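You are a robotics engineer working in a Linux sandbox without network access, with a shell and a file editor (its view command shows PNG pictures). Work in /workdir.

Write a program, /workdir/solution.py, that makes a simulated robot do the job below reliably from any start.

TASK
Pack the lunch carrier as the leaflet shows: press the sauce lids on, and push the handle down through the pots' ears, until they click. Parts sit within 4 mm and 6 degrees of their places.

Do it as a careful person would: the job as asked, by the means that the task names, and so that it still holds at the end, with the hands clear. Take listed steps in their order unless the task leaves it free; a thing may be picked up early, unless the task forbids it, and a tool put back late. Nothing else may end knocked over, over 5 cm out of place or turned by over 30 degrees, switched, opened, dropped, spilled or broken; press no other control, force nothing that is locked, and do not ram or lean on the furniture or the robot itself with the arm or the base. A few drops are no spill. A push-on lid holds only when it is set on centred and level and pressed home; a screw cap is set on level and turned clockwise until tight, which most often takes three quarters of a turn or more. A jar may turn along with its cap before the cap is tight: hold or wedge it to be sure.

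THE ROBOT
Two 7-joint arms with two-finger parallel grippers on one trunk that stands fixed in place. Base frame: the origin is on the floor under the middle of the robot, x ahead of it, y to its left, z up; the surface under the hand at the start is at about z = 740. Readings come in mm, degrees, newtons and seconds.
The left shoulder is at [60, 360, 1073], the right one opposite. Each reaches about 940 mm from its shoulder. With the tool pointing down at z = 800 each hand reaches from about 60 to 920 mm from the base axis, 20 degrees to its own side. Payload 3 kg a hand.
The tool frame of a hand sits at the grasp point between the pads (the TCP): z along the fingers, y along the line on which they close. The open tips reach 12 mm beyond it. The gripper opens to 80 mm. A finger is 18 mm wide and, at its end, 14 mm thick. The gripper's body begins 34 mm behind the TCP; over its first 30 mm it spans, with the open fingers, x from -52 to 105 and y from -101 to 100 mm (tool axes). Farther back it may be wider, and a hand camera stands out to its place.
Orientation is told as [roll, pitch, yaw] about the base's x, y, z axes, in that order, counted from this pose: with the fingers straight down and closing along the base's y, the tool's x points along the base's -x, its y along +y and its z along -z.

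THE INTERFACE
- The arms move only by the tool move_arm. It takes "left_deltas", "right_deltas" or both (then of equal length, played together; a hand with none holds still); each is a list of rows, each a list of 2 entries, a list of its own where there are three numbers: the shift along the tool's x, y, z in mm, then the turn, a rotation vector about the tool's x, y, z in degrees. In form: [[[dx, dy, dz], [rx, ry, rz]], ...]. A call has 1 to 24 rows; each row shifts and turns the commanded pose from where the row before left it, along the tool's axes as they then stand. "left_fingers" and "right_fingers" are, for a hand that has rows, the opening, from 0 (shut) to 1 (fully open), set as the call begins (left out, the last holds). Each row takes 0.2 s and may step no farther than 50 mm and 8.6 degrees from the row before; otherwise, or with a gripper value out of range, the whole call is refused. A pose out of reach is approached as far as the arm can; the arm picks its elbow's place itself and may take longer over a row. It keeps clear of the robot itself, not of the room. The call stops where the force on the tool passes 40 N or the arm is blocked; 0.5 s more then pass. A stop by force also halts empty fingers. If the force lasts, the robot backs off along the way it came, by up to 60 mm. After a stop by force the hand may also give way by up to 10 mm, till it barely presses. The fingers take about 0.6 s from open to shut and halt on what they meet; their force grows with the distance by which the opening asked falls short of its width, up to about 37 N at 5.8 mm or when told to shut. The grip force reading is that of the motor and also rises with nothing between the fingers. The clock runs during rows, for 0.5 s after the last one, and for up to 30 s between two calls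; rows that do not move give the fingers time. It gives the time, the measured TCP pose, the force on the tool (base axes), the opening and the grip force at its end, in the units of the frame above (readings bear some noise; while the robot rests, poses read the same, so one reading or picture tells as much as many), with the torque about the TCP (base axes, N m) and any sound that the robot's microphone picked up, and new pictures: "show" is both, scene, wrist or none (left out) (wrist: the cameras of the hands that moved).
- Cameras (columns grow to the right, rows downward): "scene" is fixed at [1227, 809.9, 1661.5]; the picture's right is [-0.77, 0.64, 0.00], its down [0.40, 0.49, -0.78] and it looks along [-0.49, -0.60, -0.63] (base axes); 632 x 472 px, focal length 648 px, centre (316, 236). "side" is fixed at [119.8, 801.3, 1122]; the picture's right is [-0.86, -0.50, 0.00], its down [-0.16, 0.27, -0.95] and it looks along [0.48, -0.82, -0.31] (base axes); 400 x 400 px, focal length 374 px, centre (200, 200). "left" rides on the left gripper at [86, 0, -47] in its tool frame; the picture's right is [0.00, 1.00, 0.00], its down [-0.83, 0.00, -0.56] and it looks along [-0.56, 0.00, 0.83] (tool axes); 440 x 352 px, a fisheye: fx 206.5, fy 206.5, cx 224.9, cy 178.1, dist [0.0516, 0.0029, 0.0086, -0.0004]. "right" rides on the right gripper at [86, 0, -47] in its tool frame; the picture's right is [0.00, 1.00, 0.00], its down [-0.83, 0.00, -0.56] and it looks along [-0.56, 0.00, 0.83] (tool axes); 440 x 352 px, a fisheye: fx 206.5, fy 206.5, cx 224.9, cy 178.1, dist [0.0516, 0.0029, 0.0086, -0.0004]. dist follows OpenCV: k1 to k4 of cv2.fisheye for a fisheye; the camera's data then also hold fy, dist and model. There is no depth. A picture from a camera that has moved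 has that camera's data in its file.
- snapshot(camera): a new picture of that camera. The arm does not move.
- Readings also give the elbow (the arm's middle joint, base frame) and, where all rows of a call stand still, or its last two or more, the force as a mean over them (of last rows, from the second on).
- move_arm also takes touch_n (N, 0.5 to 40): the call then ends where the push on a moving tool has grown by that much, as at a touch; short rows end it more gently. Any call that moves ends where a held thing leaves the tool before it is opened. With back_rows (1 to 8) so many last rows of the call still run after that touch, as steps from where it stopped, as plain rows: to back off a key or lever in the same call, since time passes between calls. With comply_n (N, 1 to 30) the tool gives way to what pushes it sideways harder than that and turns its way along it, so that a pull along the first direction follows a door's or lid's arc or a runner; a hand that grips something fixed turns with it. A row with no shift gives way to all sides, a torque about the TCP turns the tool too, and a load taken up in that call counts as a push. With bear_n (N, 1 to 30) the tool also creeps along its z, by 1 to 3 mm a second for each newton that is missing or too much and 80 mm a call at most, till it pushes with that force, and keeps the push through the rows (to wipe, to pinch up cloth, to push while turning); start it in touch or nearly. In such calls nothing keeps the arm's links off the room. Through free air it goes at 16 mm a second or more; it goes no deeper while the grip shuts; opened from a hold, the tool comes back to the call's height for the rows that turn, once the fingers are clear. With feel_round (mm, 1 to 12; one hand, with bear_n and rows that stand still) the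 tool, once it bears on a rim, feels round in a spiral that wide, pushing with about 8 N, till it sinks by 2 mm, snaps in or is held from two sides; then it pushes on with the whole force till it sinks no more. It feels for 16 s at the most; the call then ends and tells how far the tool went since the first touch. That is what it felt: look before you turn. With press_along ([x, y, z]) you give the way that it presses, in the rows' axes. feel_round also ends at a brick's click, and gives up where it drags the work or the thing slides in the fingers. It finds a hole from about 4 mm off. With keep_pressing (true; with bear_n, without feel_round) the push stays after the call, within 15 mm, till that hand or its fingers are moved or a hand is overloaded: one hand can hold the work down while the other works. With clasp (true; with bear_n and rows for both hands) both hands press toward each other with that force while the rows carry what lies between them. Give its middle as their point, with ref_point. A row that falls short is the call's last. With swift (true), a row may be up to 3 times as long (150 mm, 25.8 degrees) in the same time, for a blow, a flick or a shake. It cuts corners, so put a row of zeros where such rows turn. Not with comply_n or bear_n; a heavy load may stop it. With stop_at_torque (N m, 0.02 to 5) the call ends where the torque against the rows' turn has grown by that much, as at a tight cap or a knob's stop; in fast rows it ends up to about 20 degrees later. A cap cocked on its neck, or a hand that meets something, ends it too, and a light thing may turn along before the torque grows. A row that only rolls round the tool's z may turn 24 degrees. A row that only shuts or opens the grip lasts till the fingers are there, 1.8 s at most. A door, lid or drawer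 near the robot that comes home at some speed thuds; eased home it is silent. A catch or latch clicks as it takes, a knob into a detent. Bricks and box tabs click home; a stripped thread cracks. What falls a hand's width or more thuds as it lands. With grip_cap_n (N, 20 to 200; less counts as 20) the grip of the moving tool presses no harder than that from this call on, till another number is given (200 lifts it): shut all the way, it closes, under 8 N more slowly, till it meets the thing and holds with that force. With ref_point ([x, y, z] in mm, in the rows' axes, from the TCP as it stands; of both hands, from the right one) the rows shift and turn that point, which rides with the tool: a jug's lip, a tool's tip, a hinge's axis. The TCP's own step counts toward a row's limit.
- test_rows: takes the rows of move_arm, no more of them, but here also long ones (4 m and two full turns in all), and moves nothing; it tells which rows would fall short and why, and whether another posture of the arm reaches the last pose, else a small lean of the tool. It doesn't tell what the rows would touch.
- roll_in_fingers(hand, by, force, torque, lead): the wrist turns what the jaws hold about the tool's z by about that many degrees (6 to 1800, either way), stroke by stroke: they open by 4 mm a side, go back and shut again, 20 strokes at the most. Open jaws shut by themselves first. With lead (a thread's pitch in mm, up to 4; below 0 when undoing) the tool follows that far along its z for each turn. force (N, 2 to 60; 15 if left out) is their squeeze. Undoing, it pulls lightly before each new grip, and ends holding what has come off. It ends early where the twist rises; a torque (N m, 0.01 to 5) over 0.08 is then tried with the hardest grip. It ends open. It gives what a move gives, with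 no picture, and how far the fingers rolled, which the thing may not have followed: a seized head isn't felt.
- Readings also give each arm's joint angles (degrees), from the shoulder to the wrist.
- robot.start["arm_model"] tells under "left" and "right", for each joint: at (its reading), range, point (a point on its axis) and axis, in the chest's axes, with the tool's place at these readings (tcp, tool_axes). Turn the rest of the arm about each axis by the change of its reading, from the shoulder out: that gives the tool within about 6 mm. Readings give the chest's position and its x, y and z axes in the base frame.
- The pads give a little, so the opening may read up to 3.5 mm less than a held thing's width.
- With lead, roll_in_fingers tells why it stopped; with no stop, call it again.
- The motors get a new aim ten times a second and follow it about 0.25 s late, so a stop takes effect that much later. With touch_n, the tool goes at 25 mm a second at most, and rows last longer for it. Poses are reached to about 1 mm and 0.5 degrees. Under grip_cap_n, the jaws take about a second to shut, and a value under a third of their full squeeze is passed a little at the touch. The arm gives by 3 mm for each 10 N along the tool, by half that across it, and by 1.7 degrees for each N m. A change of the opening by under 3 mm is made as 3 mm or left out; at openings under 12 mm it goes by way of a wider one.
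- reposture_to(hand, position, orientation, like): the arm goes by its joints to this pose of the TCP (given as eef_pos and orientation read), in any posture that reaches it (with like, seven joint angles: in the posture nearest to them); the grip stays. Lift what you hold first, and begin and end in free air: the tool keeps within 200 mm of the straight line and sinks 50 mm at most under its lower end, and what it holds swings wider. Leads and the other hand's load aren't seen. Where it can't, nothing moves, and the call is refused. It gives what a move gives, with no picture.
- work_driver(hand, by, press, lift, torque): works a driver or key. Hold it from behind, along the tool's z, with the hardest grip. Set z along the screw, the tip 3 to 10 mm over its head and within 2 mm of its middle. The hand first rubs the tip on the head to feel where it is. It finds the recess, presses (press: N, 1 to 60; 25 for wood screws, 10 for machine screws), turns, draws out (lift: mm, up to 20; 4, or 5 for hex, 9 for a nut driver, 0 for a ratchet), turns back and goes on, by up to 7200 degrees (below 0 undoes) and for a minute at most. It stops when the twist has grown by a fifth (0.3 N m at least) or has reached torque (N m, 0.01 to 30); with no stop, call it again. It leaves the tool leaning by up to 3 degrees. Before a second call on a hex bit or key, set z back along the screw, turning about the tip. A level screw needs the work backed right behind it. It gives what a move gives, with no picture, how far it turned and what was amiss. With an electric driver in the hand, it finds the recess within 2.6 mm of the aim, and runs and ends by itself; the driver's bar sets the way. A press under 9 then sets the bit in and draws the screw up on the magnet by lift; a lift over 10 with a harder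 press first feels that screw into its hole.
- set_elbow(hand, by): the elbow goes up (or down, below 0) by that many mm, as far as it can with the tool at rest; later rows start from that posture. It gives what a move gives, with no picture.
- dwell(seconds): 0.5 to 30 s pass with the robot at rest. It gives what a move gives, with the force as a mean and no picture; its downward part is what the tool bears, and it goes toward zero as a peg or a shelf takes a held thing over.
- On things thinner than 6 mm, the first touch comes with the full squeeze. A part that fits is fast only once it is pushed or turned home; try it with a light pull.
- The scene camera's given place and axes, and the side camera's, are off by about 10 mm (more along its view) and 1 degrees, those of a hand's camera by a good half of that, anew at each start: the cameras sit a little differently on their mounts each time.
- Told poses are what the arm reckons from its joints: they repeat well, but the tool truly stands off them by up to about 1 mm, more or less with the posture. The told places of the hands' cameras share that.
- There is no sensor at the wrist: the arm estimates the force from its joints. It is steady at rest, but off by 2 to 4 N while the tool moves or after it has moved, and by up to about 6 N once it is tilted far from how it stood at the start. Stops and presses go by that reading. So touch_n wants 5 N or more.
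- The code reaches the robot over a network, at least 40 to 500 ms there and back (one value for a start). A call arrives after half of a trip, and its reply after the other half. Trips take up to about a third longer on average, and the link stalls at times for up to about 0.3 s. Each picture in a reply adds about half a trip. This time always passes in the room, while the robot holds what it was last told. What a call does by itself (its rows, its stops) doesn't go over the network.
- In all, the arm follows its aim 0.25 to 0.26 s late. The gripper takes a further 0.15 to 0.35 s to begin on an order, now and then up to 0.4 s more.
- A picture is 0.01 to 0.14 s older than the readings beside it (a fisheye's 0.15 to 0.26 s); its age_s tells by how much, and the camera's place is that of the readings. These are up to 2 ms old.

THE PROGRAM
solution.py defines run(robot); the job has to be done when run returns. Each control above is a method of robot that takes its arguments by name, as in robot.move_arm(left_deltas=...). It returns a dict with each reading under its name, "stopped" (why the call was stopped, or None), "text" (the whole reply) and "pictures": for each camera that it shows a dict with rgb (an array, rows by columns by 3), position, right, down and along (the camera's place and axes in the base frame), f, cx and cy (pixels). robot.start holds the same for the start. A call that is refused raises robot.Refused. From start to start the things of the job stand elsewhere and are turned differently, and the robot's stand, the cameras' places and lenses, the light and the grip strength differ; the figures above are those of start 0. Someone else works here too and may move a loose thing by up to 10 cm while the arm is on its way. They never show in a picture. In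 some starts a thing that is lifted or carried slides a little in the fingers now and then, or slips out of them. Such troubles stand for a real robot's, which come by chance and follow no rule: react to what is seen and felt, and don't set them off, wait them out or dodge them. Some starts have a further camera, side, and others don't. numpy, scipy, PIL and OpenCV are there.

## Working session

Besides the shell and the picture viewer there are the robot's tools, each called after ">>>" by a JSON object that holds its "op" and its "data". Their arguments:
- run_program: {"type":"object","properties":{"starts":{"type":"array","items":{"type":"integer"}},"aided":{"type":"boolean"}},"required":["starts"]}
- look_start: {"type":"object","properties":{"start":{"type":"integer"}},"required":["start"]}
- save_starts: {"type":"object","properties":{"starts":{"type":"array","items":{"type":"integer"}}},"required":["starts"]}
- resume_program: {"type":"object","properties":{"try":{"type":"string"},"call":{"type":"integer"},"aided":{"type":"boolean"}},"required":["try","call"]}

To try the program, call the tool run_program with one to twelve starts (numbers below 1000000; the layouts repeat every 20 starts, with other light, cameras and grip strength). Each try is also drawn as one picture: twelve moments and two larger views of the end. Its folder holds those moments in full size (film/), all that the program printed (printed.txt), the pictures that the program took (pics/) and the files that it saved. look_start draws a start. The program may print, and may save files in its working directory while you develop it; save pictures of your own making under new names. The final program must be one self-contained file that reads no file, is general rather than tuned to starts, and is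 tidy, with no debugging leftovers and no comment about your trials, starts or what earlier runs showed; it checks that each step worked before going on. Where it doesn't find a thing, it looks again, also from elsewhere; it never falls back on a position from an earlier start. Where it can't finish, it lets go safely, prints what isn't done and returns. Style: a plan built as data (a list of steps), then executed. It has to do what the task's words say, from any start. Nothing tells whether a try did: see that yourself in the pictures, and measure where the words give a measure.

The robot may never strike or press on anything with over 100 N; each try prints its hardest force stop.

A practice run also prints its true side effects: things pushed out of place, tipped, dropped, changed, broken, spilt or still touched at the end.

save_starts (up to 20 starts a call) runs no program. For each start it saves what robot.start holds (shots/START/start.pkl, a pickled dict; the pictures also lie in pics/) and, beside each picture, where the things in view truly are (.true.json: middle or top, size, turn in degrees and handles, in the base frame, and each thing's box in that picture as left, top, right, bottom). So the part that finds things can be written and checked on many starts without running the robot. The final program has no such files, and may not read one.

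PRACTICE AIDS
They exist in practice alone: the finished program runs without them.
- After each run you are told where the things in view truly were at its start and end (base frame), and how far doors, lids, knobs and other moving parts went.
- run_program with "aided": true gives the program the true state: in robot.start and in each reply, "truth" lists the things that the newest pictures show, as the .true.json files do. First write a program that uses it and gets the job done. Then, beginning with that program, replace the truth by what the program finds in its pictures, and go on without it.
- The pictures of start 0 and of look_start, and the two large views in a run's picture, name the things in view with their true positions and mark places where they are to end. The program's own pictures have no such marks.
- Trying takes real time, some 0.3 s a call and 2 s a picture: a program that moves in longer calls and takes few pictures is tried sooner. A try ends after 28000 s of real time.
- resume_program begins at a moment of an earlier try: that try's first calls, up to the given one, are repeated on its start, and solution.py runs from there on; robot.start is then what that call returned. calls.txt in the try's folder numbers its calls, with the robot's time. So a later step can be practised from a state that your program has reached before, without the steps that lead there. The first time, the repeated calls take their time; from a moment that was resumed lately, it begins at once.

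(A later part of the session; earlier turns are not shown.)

>>> {"op": "run_program", "data": {"starts": [200,202,204,205,207,209,212,213,215,216,217,218], "aided": true}}

```text
start 200: the program ran to its end; ended at 736 s after 356 calls; force stops 0; side effects: none; picture: runs/017_start200/film.png
truly, at the start (base frame, mm): blue carrier pot middle [640.0, -50.0, 773.0], turned -90.0 degrees; yellow carrier pot middle [683.0, 125.0, 773.0], turned -90.0 degrees; green carrier pot middle [522.0, 125.0, 773.0], turned -90.0 degrees; red carrier lid middle [727.0, 352.0, 763.0], turned 135.0 degrees; boiled potato middle [747.0, -168.0, 764.0], turned 87.0 degrees; corn cob slice middle [560.0, -175.0, 761.0], turned -90.0 degrees; boiled potato middle [821.0, -339.0, 756.0], turned 177.0 degrees; corn cob slice middle [738.0, -222.0, 761.0], turned 3.0 degrees; boiled potato middle [647.0, -175.0, 764.0], turned 10.0 degrees; corn cob slice middle [488.0, -175.0, 761.0], turned -90.0 degrees; boiled potato middle [468.0, -329.0, 764.0], turned 87.0 degrees; corn cob slice middle [488.0, -243.0, 761.0], turned -90.0 degrees; chilli sauce cup middle [560.0, 335.0, 762.0], turned -90.0 degrees; chilli sauce cup middle [560.0, 260.0, 762.0], turned -90.0 degrees; sauce cup lid middle [492.0, 397.0, 749.0], turned 92.0 degrees; sauce cup lid middle [449.0, 247.0, 752.0], turned -78.0 degrees
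truly, at the end (base frame, mm): blue carrier pot middle [641.0, -51.0, 773.0], turned -90.0 degrees; yellow carrier pot middle [640.0, -51.0, 818.0], turned -90.0 degrees; green carrier pot middle [640.0, -52.0, 863.0], turned -90.0 degrees; red carrier lid middle [639.0, -54.0, 898.0], turned 105.0 degrees; boiled potato middle [615.0, -78.0, 769.0], turned 12.0 degrees; corn cob slice middle [612.0, -24.0, 811.0], turned 5.0 degrees; boiled potato middle [667.0, -78.0, 769.0], turned 177.0 degrees; corn cob slice middle [666.0, -79.0, 811.0], turned 18.0 degrees; boiled potato middle [668.0, -23.0, 769.0], turned -32.0 degrees; corn cob slice middle [666.0, -24.0, 811.0], turned -105.0 degrees; boiled potato middle [612.0, -24.0, 769.0], turned -168.0 degrees; corn cob slice middle [614.0, -78.0, 811.0], turned -120.0 degrees; chilli sauce cup middle [638.0, -22.0, 857.0], turned -105.0 degrees; chilli sauce cup middle [639.0, -84.0, 857.0], turned -136.0 degrees; sauce cup lid middle [638.0, -22.0, 870.0], turned 104.0 degrees; sauce cup lid middle [639.0, -84.0, 870.0], turned -125.0 degrees
a lid pressed onto each sauce cup: the left hand did not arrive: out of reach
The lunch carrier is packed.

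start 202: the program ran to its end; ended at 1170 s after 600 calls; force stops 0; side effects: none; picture: runs/017_start202/film.png
truly, at the start (base frame, mm): blue carrier pot middle [678.0, -46.0, 773.0], turned 178.0 degrees; yellow carrier pot middle [682.0, 124.0, 773.0], turned -90.0 degrees; green carrier pot middle [521.0, 124.0, 773.0], turned -90.0 degrees; red carrier lid middle [752.0, 321.0, 763.0], turned 107.0 degrees; boiled potato middle [536.0, -275.0, 764.0], turned 166.0 degrees; corn cob slice middle [647.0, -204.0, 761.0], turned 160.0 degrees; boiled potato middle [717.0, -245.0, 764.0], turned -40.0 degrees; corn cob slice middle [633.0, -279.0, 761.0], turned 178.0 degrees; boiled potato middle [528.0, -55.0, 764.0], turned -2.0 degrees; corn cob slice middle [481.0, -220.0, 761.0], turned 91.0 degrees; boiled potato middle [818.0, -301.0, 756.0], turned -87.0 degrees; corn cob slice middle [763.0, -373.0, 759.0], turned 21.0 degrees; chilli sauce cup middle [560.0, 334.0, 762.0], turned -90.0 degrees; chilli sauce cup middle [549.0, 268.0, 762.0], turned 86.0 degrees; sauce cup lid middle [456.0, 371.0, 751.0], turned 2.0 degrees; sauce cup lid middle [464.0, 242.0, 752.0], turned -178.0 degrees
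truly, at the end (base frame, mm): blue carrier pot middle [678.0, -46.0, 773.0], turned 177.0 degrees; yellow carrier pot middle [680.0, -45.0, 818.0], turned 177.0 degrees; green carrier pot middle [680.0, -43.0, 863.0], turned 177.0 degrees; red carrier lid middle [752.0, 321.0, 763.0], turned 107.0 degrees; boiled potato middle [707.0, -19.0, 769.0], turned 118.0 degrees; corn cob slice middle [708.0, -19.0, 811.0], turned 157.0 degrees; boiled potato middle [653.0, -17.0, 769.0], turned 77.0 degrees; corn cob slice middle [655.0, -16.0, 811.0], turned -141.0 degrees; boiled potato middle [705.0, -74.0, 769.0], turned 10.0 degrees; corn cob slice middle [707.0, -74.0, 811.0], turned 133.0 degrees; boiled potato middle [651.0, -69.0, 769.0], turned 46.0 degrees; corn cob slice middle [652.0, -69.0, 811.0], turned -72.0 degrees; chilli sauce cup middle [711.0, -46.0, 857.0], turned 177.0 degrees; chilli sauce cup middle [652.0, -41.0, 857.0], turned -169.0 degrees; sauce cup lid middle [456.0, 371.0, 751.0], turned 2.0 degrees; sauce cup lid middle [464.0, 242.0, 752.0], turned -178.0 degrees
a corn slice into each quarter of the yellow pot: the right hand did not arrive: stopped in row 6 (right hand): the held thing left the tool; the commanded pose is now the measured one
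a sauce cup into each ring of the green pot: the left hand did not arrive: stopped in row 8 (left hand): the held thing left the tool; the commanded pose is now the measured one
a sauce cup into each ring of the green pot: the sauce cup does not go down to its place
a sauce cup into each ring of the green pot: the sauce cup does not go down to its place
a sauce cup into each ring of the green pot: the sauce cup does not go down to its place
a sauce cup into each ring of the green pot: the sauce cup does not go down to its place
a sauce cup into each ring of the green pot: the sauce cup does not go down to its place
a sauce cup into each ring of the green pot: the sauce cup does not go down to its place
a sauce cup into each ring of the green pot: the left hand did not arrive: stopped in row 6 (left hand): the held thing left the tool; the commanded pose is now the measured one
Not done: a lid pressed onto each sauce cup; the red lid onto the green pot; the handle pushed down through the ears. Reason: dev time limit.

start 204: the program ran to its end; ended at 679 s after 353 calls; force stops 0; side effects: none; picture: runs/017_start204/film.png
truly, at the start (base frame, mm): blue carrier pot middle [640.0, -150.0, 773.0], turned -90.0 degrees; yellow carrier pot middle [683.0, 25.0, 773.0], turned -90.0 degrees; green carrier pot middle [486.0, -11.0, 773.0], turned 92.0 degrees; red carrier lid middle [699.0, 295.0, 762.0], turned 2.0 degrees; boiled potato middle [718.0, -276.0, 764.0], turned -90.0 degrees; corn cob slice middle [559.0, -323.0, 761.0], turned 151.0 degrees; boiled potato middle [779.0, -449.0, 756.0], turned 172.0 degrees; corn cob slice middle [472.0, -399.0, 761.0], turned -17.0 degrees; boiled potato middle [647.0, -275.0, 764.0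], turned 10.0 degrees; corn cob slice middle [475.0, -253.0, 761.0], turned 77.0 degrees; boiled potato middle [706.0, -362.0, 764.0], turned -116.0 degrees; corn cob slice middle [640.0, -358.0, 761.0], turned -59.0 degrees; chilli sauce cup middle [560.0, 235.0, 762.0], turned -90.0 degrees; chilli sauce cup middle [560.0, 160.0, 762.0], turned -90.0 degrees; sauce cup lid middle [480.0, 275.0, 752.0], turned -134.0 degrees; sauce cup lid middle [485.0, 160.0, 752.0], turned -90.0 degrees
truly, at the end (base frame, mm): blue carrier pot middle [641.0, -150.0, 773.0], turned -90.0 degrees; yellow carrier pot middle [640.0, -150.0, 818.0], turned -90.0 degrees; green carrier pot middle [640.0, -151.0, 863.0], turned 90.0 degrees; red carrier lid middle [640.0, -153.0, 898.0], turned -73.0 degrees; boiled potato middle [613.0, -175.0, 769.0], turned -165.0 degrees; corn cob slice middle [612.0, -124.0, 811.0], turned -103.0 degrees; boiled potato middle [668.0, -177.0, 769.0], turned -53.0 degrees; corn cob slice middle [666.0, -178.0, 811.0], turned 118.0 degrees; boiled potato middle [669.0, -122.0, 769.0], turned -4.0 degrees; corn cob slice middle [667.0, -123.0, 811.0], turned 77.0 degrees; boiled potato middle [613.0, -123.0, 769.0], turned 5.0 degrees; corn cob slice middle [613.0, -177.0, 811.0], turned -104.0 degrees; chilli sauce cup middle [641.0, -182.0, 857.0], turned -179.0 degrees; chilli sauce cup middle [639.0, -121.0, 857.0], turned -45.0 degrees; sauce cup lid middle [641.0, -182.0, 870.0], turned -178.0 degrees; sauce cup lid middle [639.0, -121.0, 870.0], turned -76.0 degrees
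a potato into each quarter of the blue pot: the fingers met something on their way to the potato
The lunch carrier is packed.

start 205: the program ran to its end; ended at 829 s after 416 calls; force stops 0; side effects: none; picture: runs/017_start205/film.png
truly, at the start (base frame, mm): blue carrier pot middle [640.0, -150.0, 773.0], turned -90.0 degrees; yellow carrier pot middle [683.0, 25.0, 773.0], turned -90.0 degrees; green carrier pot middle [522.0, 25.0, 773.0], turned -90.0 degrees; red carrier lid middle [709.0, 261.0, 763.0], turned 79.0 degrees; boiled potato middle [821.0, -419.0, 756.0], turned 61.0 degrees; corn cob slice middle [560.0, -275.0, 761.0], turned -90.0 degrees; boiled potato middle [718.0, -344.0, 764.0], turned -40.0 degrees; corn cob slice middle [497.0, -334.0, 761.0], turned 28.0 degrees; boiled potato middle [647.0, -275.0, 764.0], turned 10.0 degrees; corn cob slice middle [494.0, -248.0, 761.0], turned 14.0 degrees; boiled potato middle [565.0, -332.0, 764.0], turned 88.0 degrees; corn cob slice middle [467.0, -444.0, 761.0], turned -114.0 degrees; chilli sauce cup middle [553.0, 299.0, 754.0], turned 54.0 degrees; chilli sauce cup middle [560.0, 160.0, 762.0], turned -90.0 degrees; sauce cup lid middle [472.0, 260.0, 752.0], turned 18.0 degrees; sauce cup lid middle [485.0, 160.0, 752.0], turned -90.0 degrees
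truly, at the end (base frame, mm): blue carrier pot middle [643.0, -149.0, 773.0], turned -88.0 degrees; yellow carrier pot middle [644.0, -148.0, 818.0], turned -88.0 degrees; green carrier pot middle [644.0, -148.0, 863.0], turned -87.0 degrees; red carrier lid middle [644.0, -148.0, 898.0], turned 36.0 degrees; boiled potato middle [670.0, -175.0, 769.0], turned 107.0 degrees; corn cob slice middle [618.0, -177.0, 811.0], turned -88.0 degrees; boiled potato middle [618.0, -176.0, 769.0], turned -128.0 degrees; corn cob slice middle [672.0, -175.0, 811.0], turned 90.0 degrees; corn cob slice middle [670.0, -121.0, 811.0], turned 16.0 degrees; boiled potato middle [614.0, -122.0, 769.0], turned -180.0 degrees; corn cob slice middle [617.0, -123.0, 811.0], turned 7.0 degrees; chilli sauce cup middle [647.0, -177.0, 857.0], turned 56.0 degrees; chilli sauce cup middle [644.0, -118.0, 857.0], turned -44.0 degrees; sauce cup lid middle [647.0, -177.0, 870.0], turned -8.0 degrees; sauce cup lid middle [644.0, -118.0, 870.0], turned -87.0 degrees; carrier handle middle [643.0, -149.0, 862.0], turned -87.0 degrees
the yellow pot onto the blue one: the fingers missed the yellow pot
a lid pressed onto each sauce cup: the left hand did not arrive: out of reach
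the handle pushed down through the ears: the handle did not click
The lunch carrier is packed.

start 207: the program ran to its end; ended at 814 s after 395 calls; force stops 0; side effects: none; picture: runs/017_start207/film.png
truly, at the start (base frame, mm): blue carrier pot middle [640.0, -50.0, 773.0], turned -90.0 degrees; yellow carrier pot middle [683.0, 125.0, 773.0], turned -90.0 degrees; green carrier pot middle [474.0, 105.0, 773.0], turned -100.0 degrees; red carrier lid middle [694.0, 331.0, 763.0], turned -160.0 degrees; boiled potato middle [746.0, -219.0, 764.0], turned 153.0 degrees; corn cob slice middle [560.0, -175.0, 761.0], turned -90.0 degrees; boiled potato middle [776.0, -390.0, 757.0], turned -25.0 degrees; corn cob slice middle [560.0, -243.0, 761.0], turned -90.0 degrees; boiled potato middle [647.0, -175.0, 764.0], turned 10.0 degrees; corn cob slice middle [462.0, -144.0, 761.0], turned -42.0 degrees; boiled potato middle [646.0, -242.0, 764.0], turned 60.0 degrees; corn cob slice middle [460.0, -306.0, 761.0], turned -98.0 degrees; chilli sauce cup middle [476.0, 399.0, 754.0], turned 2.0 degrees; chilli sauce cup middle [568.0, 293.0, 762.0], turned -19.0 degrees; sauce cup lid middle [485.0, 335.0, 752.0], turned -90.0 degrees; sauce cup lid middle [485.0, 260.0, 752.0], turned -90.0 degrees
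truly, at the end (base frame, mm): blue carrier pot middle [641.0, -50.0, 773.0], turned -90.0 degrees; yellow carrier pot middle [639.0, -50.0, 818.0], turned -90.0 degrees; green carrier pot middle [638.0, -50.0, 863.0], turned -90.0 degrees; red carrier lid middle [639.0, -51.0, 898.0], turned 168.0 degrees; boiled potato middle [612.0, -75.0, 769.0], turned 79.0 degrees; corn cob slice middle [665.0, -21.0, 811.0], turned -105.0 degrees; boiled potato middle [666.0, -75.0, 769.0], turned 109.0 degrees; corn cob slice middle [611.0, -76.0, 811.0], turned -135.0 degrees; corn cob slice middle [610.0, -23.0, 811.0], turned 32.0 degrees; boiled potato middle [611.0, -21.0, 769.0], turned 149.0 degrees; corn cob slice middle [664.0, -76.0, 811.0], turned 23.0 degrees; chilli sauce cup middle [637.0, -20.0, 857.0], turned -12.0 degrees; chilli sauce cup middle [637.0, -81.0, 857.0], turned -78.0 degrees; sauce cup lid middle [637.0, -81.0, 870.0], turned -122.0 degrees; sauce cup lid middle [637.0, -20.0, 870.0], turned -89.0 degrees; carrier handle middle [641.0, -50.0, 862.0], turned -90.0 degrees
a lid pressed onto each sauce cup: the sauce lid does not go down to its place
the handle pushed down through the ears: the right hand did not arrive: out of reach
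The lunch carrier is packed.

start 209: the program ran to its end; ended at 773 s after 385 calls; force stops 0; side effects: none; picture: runs/017_start209/film.png
truly, at the start (base frame, mm): blue carrier pot middle [606.0, -58.0, 773.0], turned -170.0 degrees; yellow carrier pot middle [683.0, 125.0, 773.0], turned -90.0 degrees; green carrier pot middle [522.0, 125.0, 773.0], turned -90.0 degrees; red carrier lid middle [755.0, 330.0, 763.0], turned 67.0 degrees; boiled potato middle [825.0, -345.0, 757.0], turned 170.0 degrees; corn cob slice middle [560.0, -175.0, 761.0], turned -90.0 degrees; boiled potato middle [674.0, -245.0, 764.0], turned -86.0 degrees; corn cob slice middle [751.0, -178.0, 761.0], turned -25.0 degrees; boiled potato middle [647.0, -175.0, 764.0], turned 10.0 degrees; corn cob slice middle [475.0, -174.0, 761.0], turned -157.0 degrees; boiled potato middle [598.0, -249.0, 764.0], turned 11.0 degrees; corn cob slice middle [540.0, -235.0, 761.0], turned 2.0 degrees; chilli sauce cup middle [560.0, 335.0, 762.0], turned -90.0 degrees; chilli sauce cup middle [573.0, 273.0, 762.0], turned -78.0 degrees; sauce cup lid middle [454.0, 397.0, 749.0], turned 85.0 degrees; sauce cup lid middle [475.0, 259.0, 752.0], turned -145.0 degrees
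truly, at the end (base frame, mm): blue carrier pot middle [607.0, -58.0, 773.0], turned -170.0 degrees; yellow carrier pot middle [607.0, -57.0, 818.0], turned -170.0 degrees; green carrier pot middle [608.0, -56.0, 863.0], turned -170.0 degrees; red carrier lid middle [607.0, -56.0, 898.0], turned 33.0 degrees; boiled potato middle [587.0, -89.0, 770.0], turned 30.0 degrees; corn cob slice middle [575.0, -35.0, 811.0], turned -19.0 degrees; boiled potato middle [639.0, -79.0, 769.0], turned -46.0 degrees; corn cob slice middle [587.0, -87.0, 811.0], turned -105.0 degrees; boiled potato middle [576.0, -36.0, 769.0], turned 51.0 degrees; corn cob slice middle [629.0, -26.0, 811.0], turned -146.0 degrees; boiled potato middle [630.0, -26.0, 769.0], turned -24.0 degrees; corn cob slice middle [638.0, -78.0, 811.0], turned 58.0 degrees; chilli sauce cup middle [640.0, -51.0, 857.0], turned 176.0 degrees; chilli sauce cup middle [579.0, -62.0, 857.0], turned 23.0 degrees; sauce cup lid middle [579.0, -62.0, 870.0], turned -9.0 degrees; sauce cup lid middle [640.0, -51.0, 870.0], turned 117.0 degrees
a potato into each quarter of the blue pot: the fingers met something on their way to the potato
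a corn slice into each quarter of the yellow pot: no hand can get at a corn slice
The lunch carrier is packed.

start 212: the program ran to its end; ended at 782 s after 381 calls; force stops 0; side effects: none; picture: runs/017_start212/film.png
truly, at the start (base frame, mm): blue carrier pot middle [640.0, -50.0, 773.0], turned -90.0 degrees; yellow carrier pot middle [683.0, 125.0, 773.0], turned -90.0 degrees; green carrier pot middle [522.0, 125.0, 773.0], turned -90.0 degrees; red carrier lid middle [751.0, 317.0, 763.0], turned 174.0 degrees; boiled potato middle [731.0, -172.0, 764.0], turned 95.0 degrees; corn cob slice middle [560.0, -175.0, 761.0], turned -90.0 degrees; boiled potato middle [756.0, -333.0, 764.0], turned -119.0 degrees; corn cob slice middle [560.0, -243.0, 761.0], turned -90.0 degrees; boiled potato middle [647.0, -175.0, 764.0], turned 10.0 degrees; corn cob slice middle [463.0, -201.0, 761.0], turned 37.0 degrees; boiled potato middle [688.0, -243.0, 764.0], turned -84.0 degrees; corn cob slice middle [465.0, -318.0, 761.0], turned 142.0 degrees; chilli sauce cup middle [569.0, 392.0, 759.0], turned -63.0 degrees; chilli sauce cup middle [604.0, 262.0, 762.0], turned 58.0 degrees; sauce cup lid middle [490.0, 350.0, 752.0], turned 152.0 degrees; sauce cup lid middle [436.0, 260.0, 751.0], turned -104.0 degrees
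truly, at the end (base frame, mm): blue carrier pot middle [642.0, -49.0, 773.0], turned -91.0 degrees; yellow carrier pot middle [644.0, -49.0, 818.0], turned -91.0 degrees; green carrier pot middle [644.0, -48.0, 863.0], turned -91.0 degrees; red carrier lid middle [645.0, -47.0, 898.0], turned 141.0 degrees; boiled potato middle [618.0, -75.0, 769.0], turned 4.0 degrees; corn cob slice middle [618.0, -22.0, 811.0], turned -16.0 degrees; boiled potato middle [669.0, -76.0, 769.0], turned -105.0 degrees; corn cob slice middle [618.0, -75.0, 811.0], turned -135.0 degrees; boiled potato middle [671.0, -22.0, 769.0], turned -36.0 degrees; corn cob slice middle [671.0, -22.0, 811.0], turned 36.0 degrees; boiled potato middle [617.0, -22.0, 769.0], turned -9.0 degrees; corn cob slice middle [672.0, -76.0, 811.0], turned -98.0 degrees; chilli sauce cup middle [646.0, -18.0, 857.0], turned -65.0 degrees; chilli sauce cup middle [645.0, -77.0, 857.0], turned -2.0 degrees; sauce cup lid middle [645.0, -77.0, 870.0], turned 141.0 degrees; sauce cup lid middle [646.0, -18.0, 870.0], turned 165.0 degrees
a lid pressed onto each sauce cup: the left hand did not arrive: out of reach
The lunch carrier is packed.

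start 213: the program ran to its end; ended at 746 s after 381 calls; force stops 0; side effects: none; picture: runs/017_start213/film.png
truly, at the start (base frame, mm): blue carrier pot middle [640.0, -150.0, 773.0], turned -90.0 degrees; yellow carrier pot middle [683.0, 25.0, 773.0], turned -90.0 degrees; green carrier pot middle [522.0, 25.0, 773.0], turned -90.0 degrees; red carrier lid middle [773.0, 209.0, 762.0], turned -29.0 degrees; boiled potato middle [828.0, -447.0, 758.0], turned -169.0 degrees; corn cob slice middle [470.0, -429.0, 761.0], turned -4.0 degrees; boiled potato middle [736.0, -310.0, 764.0], turned -128.0 degrees; corn cob slice middle [558.0, -320.0, 761.0], turned -123.0 degrees; boiled potato middle [647.0, -275.0, 764.0], turned 10.0 degrees; corn cob slice middle [496.0, -245.0, 761.0], turned 53.0 degrees; boiled potato middle [646.0, -343.0, 764.0], turned 60.0 degrees; corn cob slice middle [474.0, -340.0, 761.0], turned -143.0 degrees; chilli sauce cup middle [564.0, 289.0, 759.0], turned -22.0 degrees; chilli sauce cup middle [560.0, 160.0, 762.0], turned -90.0 degrees; sauce cup lid middle [468.0, 277.0, 752.0], turned 80.0 degrees; sauce cup lid middle [478.0, 176.0, 752.0], turned 140.0 degrees
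truly, at the end (base frame, mm): blue carrier pot middle [642.0, -148.0, 773.0], turned -90.0 degrees; yellow carrier pot middle [643.0, -148.0, 818.0], turned -90.0 degrees; green carrier pot middle [645.0, -148.0, 863.0], turned -90.0 degrees; red carrier lid middle [646.0, -148.0, 898.0], turned -28.0 degrees; boiled potato middle [668.0, -172.0, 771.0], turned 116.0 degrees; corn cob slice middle [672.0, -176.0, 811.0], turned 101.0 degrees; boiled potato middle [616.0, -174.0, 769.0], turned 157.0 degrees; corn cob slice middle [670.0, -121.0, 811.0], turned -122.0 degrees; boiled potato middle [671.0, -121.0, 769.0], turned -35.0 degrees; corn cob slice middle [618.0, -121.0, 811.0], turned 158.0 degrees; boiled potato middle [614.0, -121.0, 769.0], turned 150.0 degrees; corn cob slice middle [618.0, -176.0, 811.0], turned -157.0 degrees; chilli sauce cup middle [647.0, -178.0, 857.0], turned -23.0 degrees; chilli sauce cup middle [646.0, -117.0, 857.0], turned -47.0 degrees; sauce cup lid middle [646.0, -117.0, 870.0], turned 18.0 degrees; sauce cup lid middle [647.0, -178.0, 870.0], turned 130.0 degrees
the handle pushed down through the ears: the handle did not click
the handle pushed down through the ears: the handle did not click
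The lunch carrier is packed.

start 215: the program ran to its end; ended at 1219 s after 538 calls; force stops 0; side effects: none; picture: runs/017_start215/film.png
truly, at the start (base frame, mm): blue carrier pot middle [640.0, -50.0, 773.0], turned -90.0 degrees; yellow carrier pot middle [683.0, 125.0, 773.0], turned -90.0 degrees; green carrier pot middle [522.0, 125.0, 773.0], turned -90.0 degrees; red carrier lid middle [748.0, 370.0, 763.0], turned -25.0 degrees; boiled potato middle [718.0, -176.0, 764.0], turned -90.0 degrees; corn cob slice middle [554.0, -279.0, 761.0], turned -92.0 degrees; boiled potato middle [718.0, -243.0, 764.0], turned -40.0 degrees; corn cob slice middle [771.0, -336.0, 757.0], turned -61.0 degrees; boiled potato middle [620.0, -170.0, 764.0], turned -59.0 degrees; corn cob slice middle [488.0, -175.0, 761.0], turned -90.0 degrees; boiled potato middle [646.0, -242.0, 764.0], turned 60.0 degrees; corn cob slice middle [488.0, -243.0, 761.0], turned -90.0 degrees; chilli sauce cup middle [566.0, 393.0, 758.0], turned -6.0 degrees; chilli sauce cup middle [555.0, 301.0, 762.0], turned -161.0 degrees; sauce cup lid middle [495.0, 396.0, 749.0], turned -169.0 degrees; sauce cup lid middle [440.0, 262.0, 752.0], turned -125.0 degrees
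truly, at the end (base frame, mm): blue carrier pot middle [642.0, -51.0, 773.0], turned -89.0 degrees; yellow carrier pot middle [642.0, -51.0, 818.0], turned -89.0 degrees; green carrier pot middle [643.0, -51.0, 863.0], turned -88.0 degrees; red carrier lid middle [644.0, -52.0, 898.0], turned -59.0 degrees; boiled potato middle [614.0, -78.0, 769.0], turned -180.0 degrees; corn cob slice middle [614.0, -78.0, 811.0], turned -135.0 degrees; boiled potato middle [669.0, -78.0, 769.0], turned -23.0 degrees; corn cob slice middle [670.0, -78.0, 811.0], turned -104.0 degrees; boiled potato middle [667.0, -22.0, 769.0], turned -72.0 degrees; corn cob slice middle [613.0, -24.0, 811.0], turned -29.0 degrees; boiled potato middle [612.0, -23.0, 769.0], turned 150.0 degrees; corn cob slice middle [668.0, -22.0, 811.0], turned -73.0 degrees; chilli sauce cup middle [644.0, -81.0, 857.0], turned -108.0 degrees; chilli sauce cup middle [642.0, -22.0, 857.0], turned -174.0 degrees; sauce cup lid middle [644.0, -81.0, 870.0], turned -169.0 degrees; sauce cup lid middle [642.0, -22.0, 870.0], turned 145.0 degrees
a lid pressed onto each sauce cup: the left hand did not arrive: out of reach
a lid pressed onto each sauce cup: the left hand did not arrive: out of reach
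the red lid onto the green pot: the left hand did not arrive: stopped in row 6 (left hand): the held thing left the tool; the commanded pose is now the measured one
the handle pushed down through the ears: the handle is not where it was seen
the handle pushed down through the ears: the handle is not where it was seen
the handle pushed down through the ears: the handle is not where it was seen
the handle pushed down through the ears: the handle is not where it was seen
the handle pushed down through the ears: the handle is not where it was seen
the handle pushed down through the ears: the handle is not where it was seen
The lunch carrier is packed.

start 216: the program ran to its end; ended at 1156 s after 511 calls; force stops 0; side effects: none; picture: runs/017_start216/film.png
truly, at the start (base frame, mm): blue carrier pot middle [640.0, -50.0, 773.0], turned -90.0 degrees; yellow carrier pot middle [683.0, 125.0, 773.0], turned -90.0 degrees; green carrier pot middle [481.0, 96.0, 773.0], turned -84.0 degrees; red carrier lid middle [770.0, 352.0, 762.0], turned 3.0 degrees; boiled potato middle [718.0, -176.0, 764.0], turned -90.0 degrees; corn cob slice middle [558.0, -273.0, 761.0], turned 116.0 degrees; boiled potato middle [734.0, -303.0, 764.0], turned 140.0 degrees; corn cob slice middle [463.0, -327.0, 761.0], turned 59.0 degrees; boiled potato middle [647.0, -175.0, 764.0], turned 10.0 degrees; corn cob slice middle [488.0, -175.0, 761.0], turned -90.0 degrees; boiled potato middle [624.0, -264.0, 764.0], turned -178.0 degrees; corn cob slice middle [488.0, -243.0, 761.0], turned -90.0 degrees; chilli sauce cup middle [555.0, 369.0, 762.0], turned 87.0 degrees; chilli sauce cup middle [507.0, 249.0, 762.0], turned -5.0 degrees; sauce cup lid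 middle [635.0, 258.0, 752.0], turned -131.0 degrees; sauce cup lid middle [428.0, -68.0, 750.0], turned -108.0 degrees
truly, at the end (base frame, mm): blue carrier pot middle [642.0, -50.0, 773.0], turned -91.0 degrees; yellow carrier pot middle [643.0, -49.0, 818.0], turned -91.0 degrees; green carrier pot middle [644.0, -50.0, 863.0], turned -92.0 degrees; red carrier lid middle [644.0, -49.0, 898.0], turned 1.0 degrees; boiled potato middle [669.0, -77.0, 769.0], turned -96.0 degrees; corn cob slice middle [670.0, -77.0, 811.0], turned 160.0 degrees; boiled potato middle [616.0, -76.0, 769.0], turned 124.0 degrees; corn cob slice middle [617.0, -23.0, 811.0], turned 163.0 degrees; boiled potato middle [672.0, -22.0, 769.0], turned -5.0 degrees; corn cob slice middle [672.0, -22.0, 811.0], turned -121.0 degrees; boiled potato middle [616.0, -23.0, 769.0], turned -88.0 degrees; corn cob slice middle [617.0, -75.0, 811.0], turned -151.0 degrees; chilli sauce cup middle [645.0, -19.0, 857.0], turned 70.0 degrees; chilli sauce cup middle [644.0, -80.0, 857.0], turned -52.0 degrees; sauce cup lid middle [644.0, -80.0, 870.0], turned 168.0 degrees; sauce cup lid middle [645.0, -19.0, 870.0], turned 179.0 degrees
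a potato into each quarter of the blue pot: the right hand did not arrive: stopped in row 6 (right hand): the held thing left the tool; the commanded pose is now the measured one
the yellow pot onto the blue one: the yellow pot can't be made out from near
a lid pressed onto each sauce cup: the sauce lid does not go down to its place
a lid pressed onto each sauce cup: the sauce lid does not go down to its place
a lid pressed onto each sauce cup: the sauce lid does not go down to its place
The lunch carrier is packed.

start 217: the program ran to its end; ended at 674 s after 335 calls; force stops 0; side effects: none; picture: runs/017_start217/film.png
truly, at the start (base frame, mm): blue carrier pot middle [587.0, -205.0, 773.0], turned -172.0 degrees; yellow carrier pot middle [684.0, -20.0, 773.0], turned -90.0 degrees; green carrier pot middle [490.0, -24.0, 773.0], turned -92.0 degrees; red carrier lid middle [739.0, 199.0, 763.0], turned 61.0 degrees; boiled potato middle [745.0, -312.0, 764.0], turned -22.0 degrees; corn cob slice middle [516.0, -395.0, 761.0], turned -146.0 degrees; boiled potato middle [741.0, -376.0, 764.0], turned -113.0 degrees; corn cob slice middle [477.0, -499.0, 761.0], turned 176.0 degrees; boiled potato middle [649.0, -321.0, 764.0], turned 10.0 degrees; corn cob slice middle [571.0, -327.0, 761.0], turned 130.0 degrees; boiled potato middle [623.0, -411.0, 764.0], turned -160.0 degrees; corn cob slice middle [777.0, -489.0, 757.0], turned -168.0 degrees; chilli sauce cup middle [551.0, 231.0, 762.0], turned -61.0 degrees; chilli sauce cup middle [560.0, 114.0, 762.0], turned -90.0 degrees; sauce cup lid middle [461.0, 215.0, 752.0], turned 60.0 degrees; sauce cup lid middle [485.0, 113.0, 752.0], turned -90.0 degrees
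truly, at the end (base frame, mm): blue carrier pot middle [587.0, -205.0, 773.0], turned -172.0 degrees; yellow carrier pot middle [586.0, -206.0, 818.0], turned -172.0 degrees; green carrier pot middle [586.0, -206.0, 863.0], turned -172.0 degrees; red carrier lid middle [584.0, -207.0, 898.0], turned -6.0 degrees; boiled potato middle [565.0, -235.0, 769.0], turned -89.0 degrees; corn cob slice middle [609.0, -175.0, 811.0], turned -123.0 degrees; boiled potato middle [555.0, -182.0, 769.0], turned -15.0 degrees; corn cob slice middle [554.0, -183.0, 811.0], turned -55.0 degrees; boiled potato middle [619.0, -228.0, 769.0], turned -131.0 degrees; corn cob slice middle [617.0, -230.0, 811.0], turned 18.0 degrees; boiled potato middle [610.0, -174.0, 769.0], turned 178.0 degrees; corn cob slice middle [563.0, -238.0, 811.0], turned 80.0 degrees; chilli sauce cup middle [556.0, -210.0, 857.0], turned 38.0 degrees; chilli sauce cup middle [617.0, -201.0, 857.0], turned -126.0 degrees; sauce cup lid middle [556.0, -210.0, 872.0], turned -5.0 degrees; sauce cup lid middle [617.0, -201.0, 870.0], turned -156.0 degrees
The lunch carrier is packed.

start 218: the program ran to its end; ended at 668 s after 353 calls; force stops 0; side effects: none; picture: runs/017_start218/film.png
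truly, at the start (base frame, mm): blue carrier pot middle [640.0, -50.0, 773.0], turned -90.0 degrees; yellow carrier pot middle [683.0, 125.0, 773.0], turned -90.0 degrees; green carrier pot middle [522.0, 125.0, 773.0], turned -90.0 degrees; red carrier lid middle [685.0, 394.0, 762.0], turned 75.0 degrees; boiled potato middle [827.0, -333.0, 757.0], turned 93.0 degrees; corn cob slice middle [560.0, -175.0, 761.0], turned -90.0 degrees; boiled potato middle [744.0, -156.0, 764.0], turned -109.0 degrees; corn cob slice middle [462.0, -340.0, 761.0], turned -180.0 degrees; boiled potato middle [647.0, -175.0, 764.0], turned 10.0 degrees; corn cob slice middle [488.0, -175.0, 761.0], turned -90.0 degrees; boiled potato middle [729.0, -260.0, 764.0], turned -34.0 degrees; corn cob slice middle [527.0, -264.0, 761.0], turned 55.0 degrees; chilli sauce cup middle [585.0, 262.0, 762.0], turned -54.0 degrees; chilli sauce cup middle [485.0, 390.0, 759.0], turned 23.0 degrees; sauce cup lid middle [676.0, 253.0, 752.0], turned 34.0 degrees; sauce cup lid middle [471.0, 262.0, 752.0], turned 3.0 degrees
truly, at the end (base frame, mm): blue carrier pot middle [640.0, -50.0, 773.0], turned -90.0 degrees; yellow carrier pot middle [641.0, -51.0, 818.0], turned -90.0 degrees; green carrier pot middle [641.0, -50.0, 863.0], turned -90.0 degrees; red carrier lid middle [641.0, -51.0, 898.0], turned 15.0 degrees; boiled potato middle [669.0, -78.0, 770.0], turned 139.0 degrees; corn cob slice middle [614.0, -22.0, 811.0], turned 15.0 degrees; boiled potato middle [614.0, -77.0, 769.0], turned 160.0 degrees; corn cob slice middle [669.0, -77.0, 811.0], turned -90.0 degrees; boiled potato middle [614.0, -22.0, 769.0], turned 55.0 degrees; corn cob slice middle [669.0, -23.0, 811.0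], turned -105.0 degrees; boiled potato middle [670.0, -23.0, 769.0], turned 10.0 degrees; corn cob slice middle [614.0, -77.0, 811.0], turned 9.0 degrees; chilli sauce cup middle [641.0, -80.0, 857.0], turned -115.0 degrees; chilli sauce cup middle [642.0, -20.0, 857.0], turned 23.0 degrees; sauce cup lid middle [642.0, -20.0, 872.0], turned -12.0 degrees; sauce cup lid middle [641.0, -80.0, 870.0], turned -12.0 degrees
a potato into each quarter of the blue pot: the fingers missed the potato
The lunch carrier is packed.
```

```bash
cd /workdir; for s in 217 218; do echo == $s; sed -n '/take.*sauce lid/,/take.*red lid/p' runs/017_start$s/log.txt | grep 'LOWER\|CHECK\|bear\|PRESS\|heard\|HOLD\|nudge' | sed 's/  */ /g' | cut -c1-170; done; for s in 200 205 212 215 207; do echo == $s; grep -B4 'PRINT.*out of reach' runs/017_start$s/log.txt | head -4 | sed 's/  */ /g' | cut -c1-230; done
```

```text
== 217
HOLD sauce lid slide 0.0 agree 0.91 used False | true-est [0.6 0.2 0.7] tilt 0
LOWER short 1.4 end [ 614.7 -201. 867.3]y8.2t0.1 is [ 616.3 -200.5 868.7]y8.4t0.3
CHECK sauce lid err [ 0.7 -0.3 0. ]y0.0t0.0 agree 0.75 | true-est [ 0.6 -0.2 0.2] tilt 0
 #268 r t530 n10 {'bear_n': 24} [616.8, -200.3, 886.6] [0.2, -0.3, 9.2] F [-2.0, -1.8, 25.3] g 0.0 27.9 heard: snap
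PRESS True z 886.6
HOLD sauce lid slide 0.0 agree 0.81 used False | true-est [1.4 0.7 0.1] tilt 0
LOWER short -0.4 end [ 555.2 -210.1 867.2]y9.5t0.1 is [ 555.3 -210.2 866.8]y9.3t0.2
 #283 r t559 n5 {'fingers': 0.68} [555.8, -210.2, 879.2] [0.1, 0.0, 9.7] F [1.6, -1.0, 1.1] g 54.6 0.1 heard: snap
CHECK sauce lid err [ 0.5 0. -0. ]y0.0t0.0 agree 0.81 | true-est [ 0.2 -0.2 0.3] tilt 0
 #289 r t570 n10 {'bear_n': 24} [556.9, -209.4, 887.8] [0.0, -0.1, 8.3] F [-4.2, -3.1, 24.8] g 0.0 27.9
PRESS True z 887.8
== 218
HOLD sauce lid slide 0.0 agree 0.59 used False | true-est [ 0. -0.6 0.4] tilt 0
LOWER short 2.8 end [641.8 -78.2 867.6]y-90.2t0.2 is [642.1 -78.9 870.5]y-90.2t0.4
CHECK sauce lid err [0.4 0.5 0. ]y0.0t0.0 agree 0.91 | true-est [-0.8 -0.2 -0.1] tilt 0
 #288 l t535 n10 {'bear_n': 24} [643.0, -79.7, 886.6] [0.4, 0.1, -90.7] F [-3.7, 4.6, 24.2] g 0.0 17.3 heard: snap
PRESS True z 886.6
HOLD sauce lid slide 0.0 agree 0.68 used False | true-est [-0.3 -0.2 0.6] tilt 0
LOWER short -0.6 end [643. -19.4 867.5]y-90.7t0.2 is [642.6 -19.5 866.9]y-90.8t0.1
 #303 l t562 n5 {'fingers': 0.68} [642.7, -20.5, 878.5] [0.0, 0.0, -90.8] F [0.9, 0.3, 0.8] g 54.6 0.1 heard: snap
CHECK sauce lid err [0.1 0.5 0. ]y0.0t0.0 agree 0.85 | true-est [-1.2 -0.5 -0. ] tilt 0
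 #309 l t573 n10 {'bear_n': 24} [645.1, -19.7, 887.8] [0.4, -0.1, -90.2] F [-5.2, 4.5, 24.9] g 0.0 17.2
PRESS True z 887.8
== 200
TAG press
 #265 l t535 n10 {'bear_n': 24} [639.1, -85.3, 886.7] [0.1, -0.2, -90.4] F [-2.2, 3.5, 24.4] g 0.0 26.0 heard: snap
PRESS True z 886.7
 #266 l t537 n7 [637.3, -84.0, 921.0] [-0.4, -0.1, -90.3] F [2.3, -0.8, -4.8] g 0.0 26.0
== 205
TAG press
 #289 l t558 n10 {'bear_n': 24} [645.3, -120.6, 886.7] [0.4, -0.1, -89.8] F [-4.5, 3.1, 24.6] g 0.0 17.1 heard: snap
PRESS True z 886.7
 #290 l t560 n7 [643.7, -119.9, 920.8] [-0.2, 0.1, -89.8] F [-0.7, -1.7, -2.0] g 0.0 17.5
== 212
 #265 l t533 n23 {'bear_n': 24} [649.6, -80.8, 890.4] [0.2, -0.4, -90.0] F [-2.3, 0.5, 24.3] g 0.0 2.3
 #266 l t538 n23 {'bear_n': 30} [651.2, -81.5, 886.6] [0.8, -0.5, -90.0] F [-0.6, 0.4, 29.4] g 0.0 2.0 heard: snap
PRESS True z 886.6
 #267 l t540 n7 [648.0, -78.1, 917.2] [0.0, -0.1, -90.0] F [1.3, -1.7, -1.8] g 0.0 2.2
== 215
 #267 l t592 n23 {'bear_n': 24} [639.4, -79.5, 890.5] [0.7, -0.9, -89.3] F [-0.3, 0.1, 23.9] g 0.0 18.1
 #268 l t598 n23 {'bear_n': 30} [639.9, -80.5, 890.1] [0.9, -1.0, -89.3] F [-0.1, 0.0, 28.5] g 0.0 17.8
PRESS False z 890.1
 #269 l t600 n7 [636.7, -77.4, 922.0] [-0.1, 0.0, -89.3] F [-0.1, -0.1, 0.9] g 0.0 17.8
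== 207
 #371 r t762 n23 {'bear_n': 30} [639.4, -49.4, 946.8] [-0.2, -0.1, 90.5] F [-1.7, -2.7, 30.7] g 14.0 42.1
PRESS False z 946.8
 #372 r t765 n5 {'fingers': 0.5} [641.6, -49.4, 947.0] [-0.3, -0.1, 90.5] F [-0.4, 0.0, -1.4] g 39.9 0.1 heard: snap
 #373 r t767 n7 [638.2, -50.6, 990.9] [0.3, 0.1, 90.5] F [1.8, 1.5, -1.7] g 39.9 0.1
```

```bash
cd /workdir; for s in 200 204 205 207 209 212 213 215 216 217 218; do echo == $s; sed -n '/take.*handle/,$p' runs/017_start$s/log.txt | grep 'LOWER\|THREAD\|bear\|heard' | sed "s/  */ /g; s/{'bear_n'//; s/stopped in.*//" | cut -c1-130; done
```

```text
== 200
LOWER short -1.2 end [639.9 -52.5 944.2]y89.7t0.1 is [638.9 -52.8 943. ]y89.7t0.2
THREAD short -1.2 is [638.9 -52.8 943. ]y89.7t0.2
 #352 r t726 n10 : 24} [640.9, -52.7, 946.0] [0.1, 0.0, 89.7] F [-1.9, -5.9, 23.5] g 14.0 42.0 heard: snap
== 204
LOWER short -1.0 end [ 639.6 -149.4 944.6]y90.0t0.1 is [ 639.1 -149.4 943.8]y90.0t0.2
THREAD short -1.0 is [ 639.1 -149.4 943.8]y90.0t0.2
 #349 r t670 n10 : 24} [640.4, -148.4, 946.2] [-0.1, 0.0, 89.9] F [-5.1, -6.4, 25.3] g 14.2 36.0 heard: snap
== 205
LOWER short -2.0 end [ 643. -149.3 944.5]y89.8t0.1 is [ 642.6 -148.4 942.8]y89.6t0.3
THREAD short -2.0 is [ 642.6 -148.4 942.8]y89.6t0.3
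 #389 r t765 n10 : 24} [642.8, -148.6, 947.4] [-0.2, 0.0, 89.9] F [-0.7, -4.2, 23.9] g 13.9 39.0
 #390 r t770 n23 : 24} [643.3, -148.3, 947.3] [-0.3, -0.1, 89.9] F [-0.9, -3.5, 25.1] g 13.9 39.1
 #391 r t775 n23 : 30} [643.2, -148.0, 947.1] [-0.5, -0.1, 89.9] F [-3.4, -3.3, 30.2] g 13.9 38.9
 #412 r t819 n10 : 24} [643.2, -148.0, 947.5] [-0.2, 0.0, 93.6] F [-7.4, -2.8, 24.2] g 13.9 38.5 heard: snap
== 207
LOWER short 1.2 end [637.4 -50.3 944.1]y90.2t0.1 is [636.6 -50.7 945.4]y90.1t0.2
THREAD short 1.2 is [636.6 -50.7 945.4]y90.1t0.2
 #369 r t751 n10 : 24} [639.9, -50.3, 947.0] [0.0, 0.0, 90.4] F [-3.0, -3.8, 23.6] g 14.0 41.5
 #370 r t757 n23 : 24} [639.5, -49.9, 946.9] [-0.2, -0.1, 90.4] F [-2.1, -2.0, 24.4] g 14.0 41.9
 #371 r t762 n23 : 30} [639.4, -49.4, 946.8] [-0.2, -0.1, 90.5] F [-1.7, -2.7, 30.7] g 14.0 42.1
 #372 r t765 n5 {'fingers': 0.5} [641.6, -49.4, 947.0] [-0.3, -0.1, 90.5] F [-0.4, 0.0, -1.4] g 39.9 0.1 heard: snap
 #391 l t804 n10 : 24} [641.4, -49.3, 946.6] [0.2, -0.1, -90.1] F [-2.9, 4.8, 23.6] g 13.9 41.9
== 209
LOWER short -0.5 end [606.4 -57.2 944.4]y-169.7t0.1 is [606.2 -58.8 944.2]y-169.7t0.2
THREAD short -0.5 is [606.2 -58.8 944.2]y-169.7t0.2
 #381 r t763 n10 : 24} [607.0, -58.1, 945.9] [0.0, -0.2, 10.2] F [-5.2, -2.7, 23.7] g 14.1 34.8 heard: snap
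== 212
LOWER short 109.8 end [644.4 -49.3 944.3]y88.5t0.1 is [ 644.5 -50.2 1054.3]y88.7t0.4
THREAD short -0.3 is [644.3 -47.6 944. ]y88.4t0.0
 #377 r t772 n10 : 24} [643.5, -50.4, 945.3] [0.1, 0.0, 88.0] F [-8.5, -5.1, 23.1] g 14.3 36.0 heard: snap
== 213
LOWER short -1.3 end [ 644. -148.3 944.4]y90.8t0.0 is [ 643.5 -148.5 943. ]y90.7t0.3
THREAD short -1.3 is [ 643.5 -148.5 943. ]y90.7t0.3
 #331 r t631 n10 : 24} [644.6, -148.8, 947.7] [-0.2, 0.0, 90.3] F [-1.1, -2.7, 23.5] g 14.0 31.0
 #332 r t636 n23 : 24} [644.6, -148.5, 947.5] [-0.3, 0.0, 90.3] F [-1.0, -1.3, 24.0] g 14.0 31.4
 #333 r t641 n23 : 30} [644.7, -148.5, 946.7] [-0.3, -0.2, 90.4] F [-1.2, -1.1, 31.4] g 14.0 30.8
 #354 r t683 n10 : 24} [645.2, -147.7, 947.0] [-0.2, 0.1, 90.5] F [-0.8, -3.1, 23.8] g 14.2 30.9
 #355 r t688 n23 : 24} [645.3, -147.4, 946.7] [-0.2, 0.1, 90.5] F [-1.4, -1.7, 22.4] g 14.2 31.1
 #356 r t694 n23 : 30} [646.3, -147.0, 946.5] [-0.5, 0.0, 90.6] F [-0.9, -1.0, 30.3] g 14.2 30.9
 #377 r t736 n10 : 24} [644.1, -146.9, 946.9] [-0.3, -0.2, 90.1] F [-5.6, -4.4, 24.9] g 14.0 30.9 heard: snap
== 215
LOWER short 110.5 end [640.7 -51.2 944.2]y91.0t0.2 is [ 640.5 -51.4 1055. ]y91.1t0.2
THREAD short 110.5 is [ 640.6 -55.2 1054.8]y91.2t0.1
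LOWER short 105.0 end [640.9 -51. 944.2]y91.0t0.2 is [ 641.6 -50.8 1049.6]y90.7t0.6
THREAD short -1.0 is [640.3 -49.8 942.7]y91.3t0.4
 #534 r t1208 n10 : 24} [641.4, -50.6, 944.9] [-0.1, 0.1, 90.7] F [-2.8, -2.1, 24.1] g 14.2 39.0 heard: snap
== 216
LOWER short 0.9 end [644.5 -51.9 944.4]y87.3t0.3 is [644. -51.4 945.4]y87.4t0.1
THREAD short 0.9 is [644. -51.4 945.4]y87.4t0.1
 #507 r t1145 n10 : 24} [643.3, -51.6, 946.2] [0.0, 0.0, 87.1] F [-6.7, -2.8, 24.4] g 14.3 35.5 heard: snap
== 217
LOWER short -1.6 end [ 585.3 -206.6 944.1]y-172.0t0.1 is [ 585.9 -207.4 942.5]y-171.8t0.0
THREAD short -1.6 is [ 585.9 -207.4 942.5]y-171.8t0.0
 #331 r t666 n10 : 24} [589.4, -205.2, 945.4] [0.2, -0.5, 8.0] F [1.4, 2.4, 25.6] g 14.3 36.4 heard: snap
== 218
LOWER short 0.2 end [640.5 -51.4 944.5]y90.0t0.2 is [640.3 -51.1 945. ]y90.2t0.1
THREAD short 0.2 is [640.3 -51.1 945. ]y90.2t0.1
 #349 r t659 n10 : 24} [640.7, -52.1, 945.3] [0.0, 0.3, 90.1] F [-1.4, -2.5, 25.7] g 14.0 44.3 heard: snap
```

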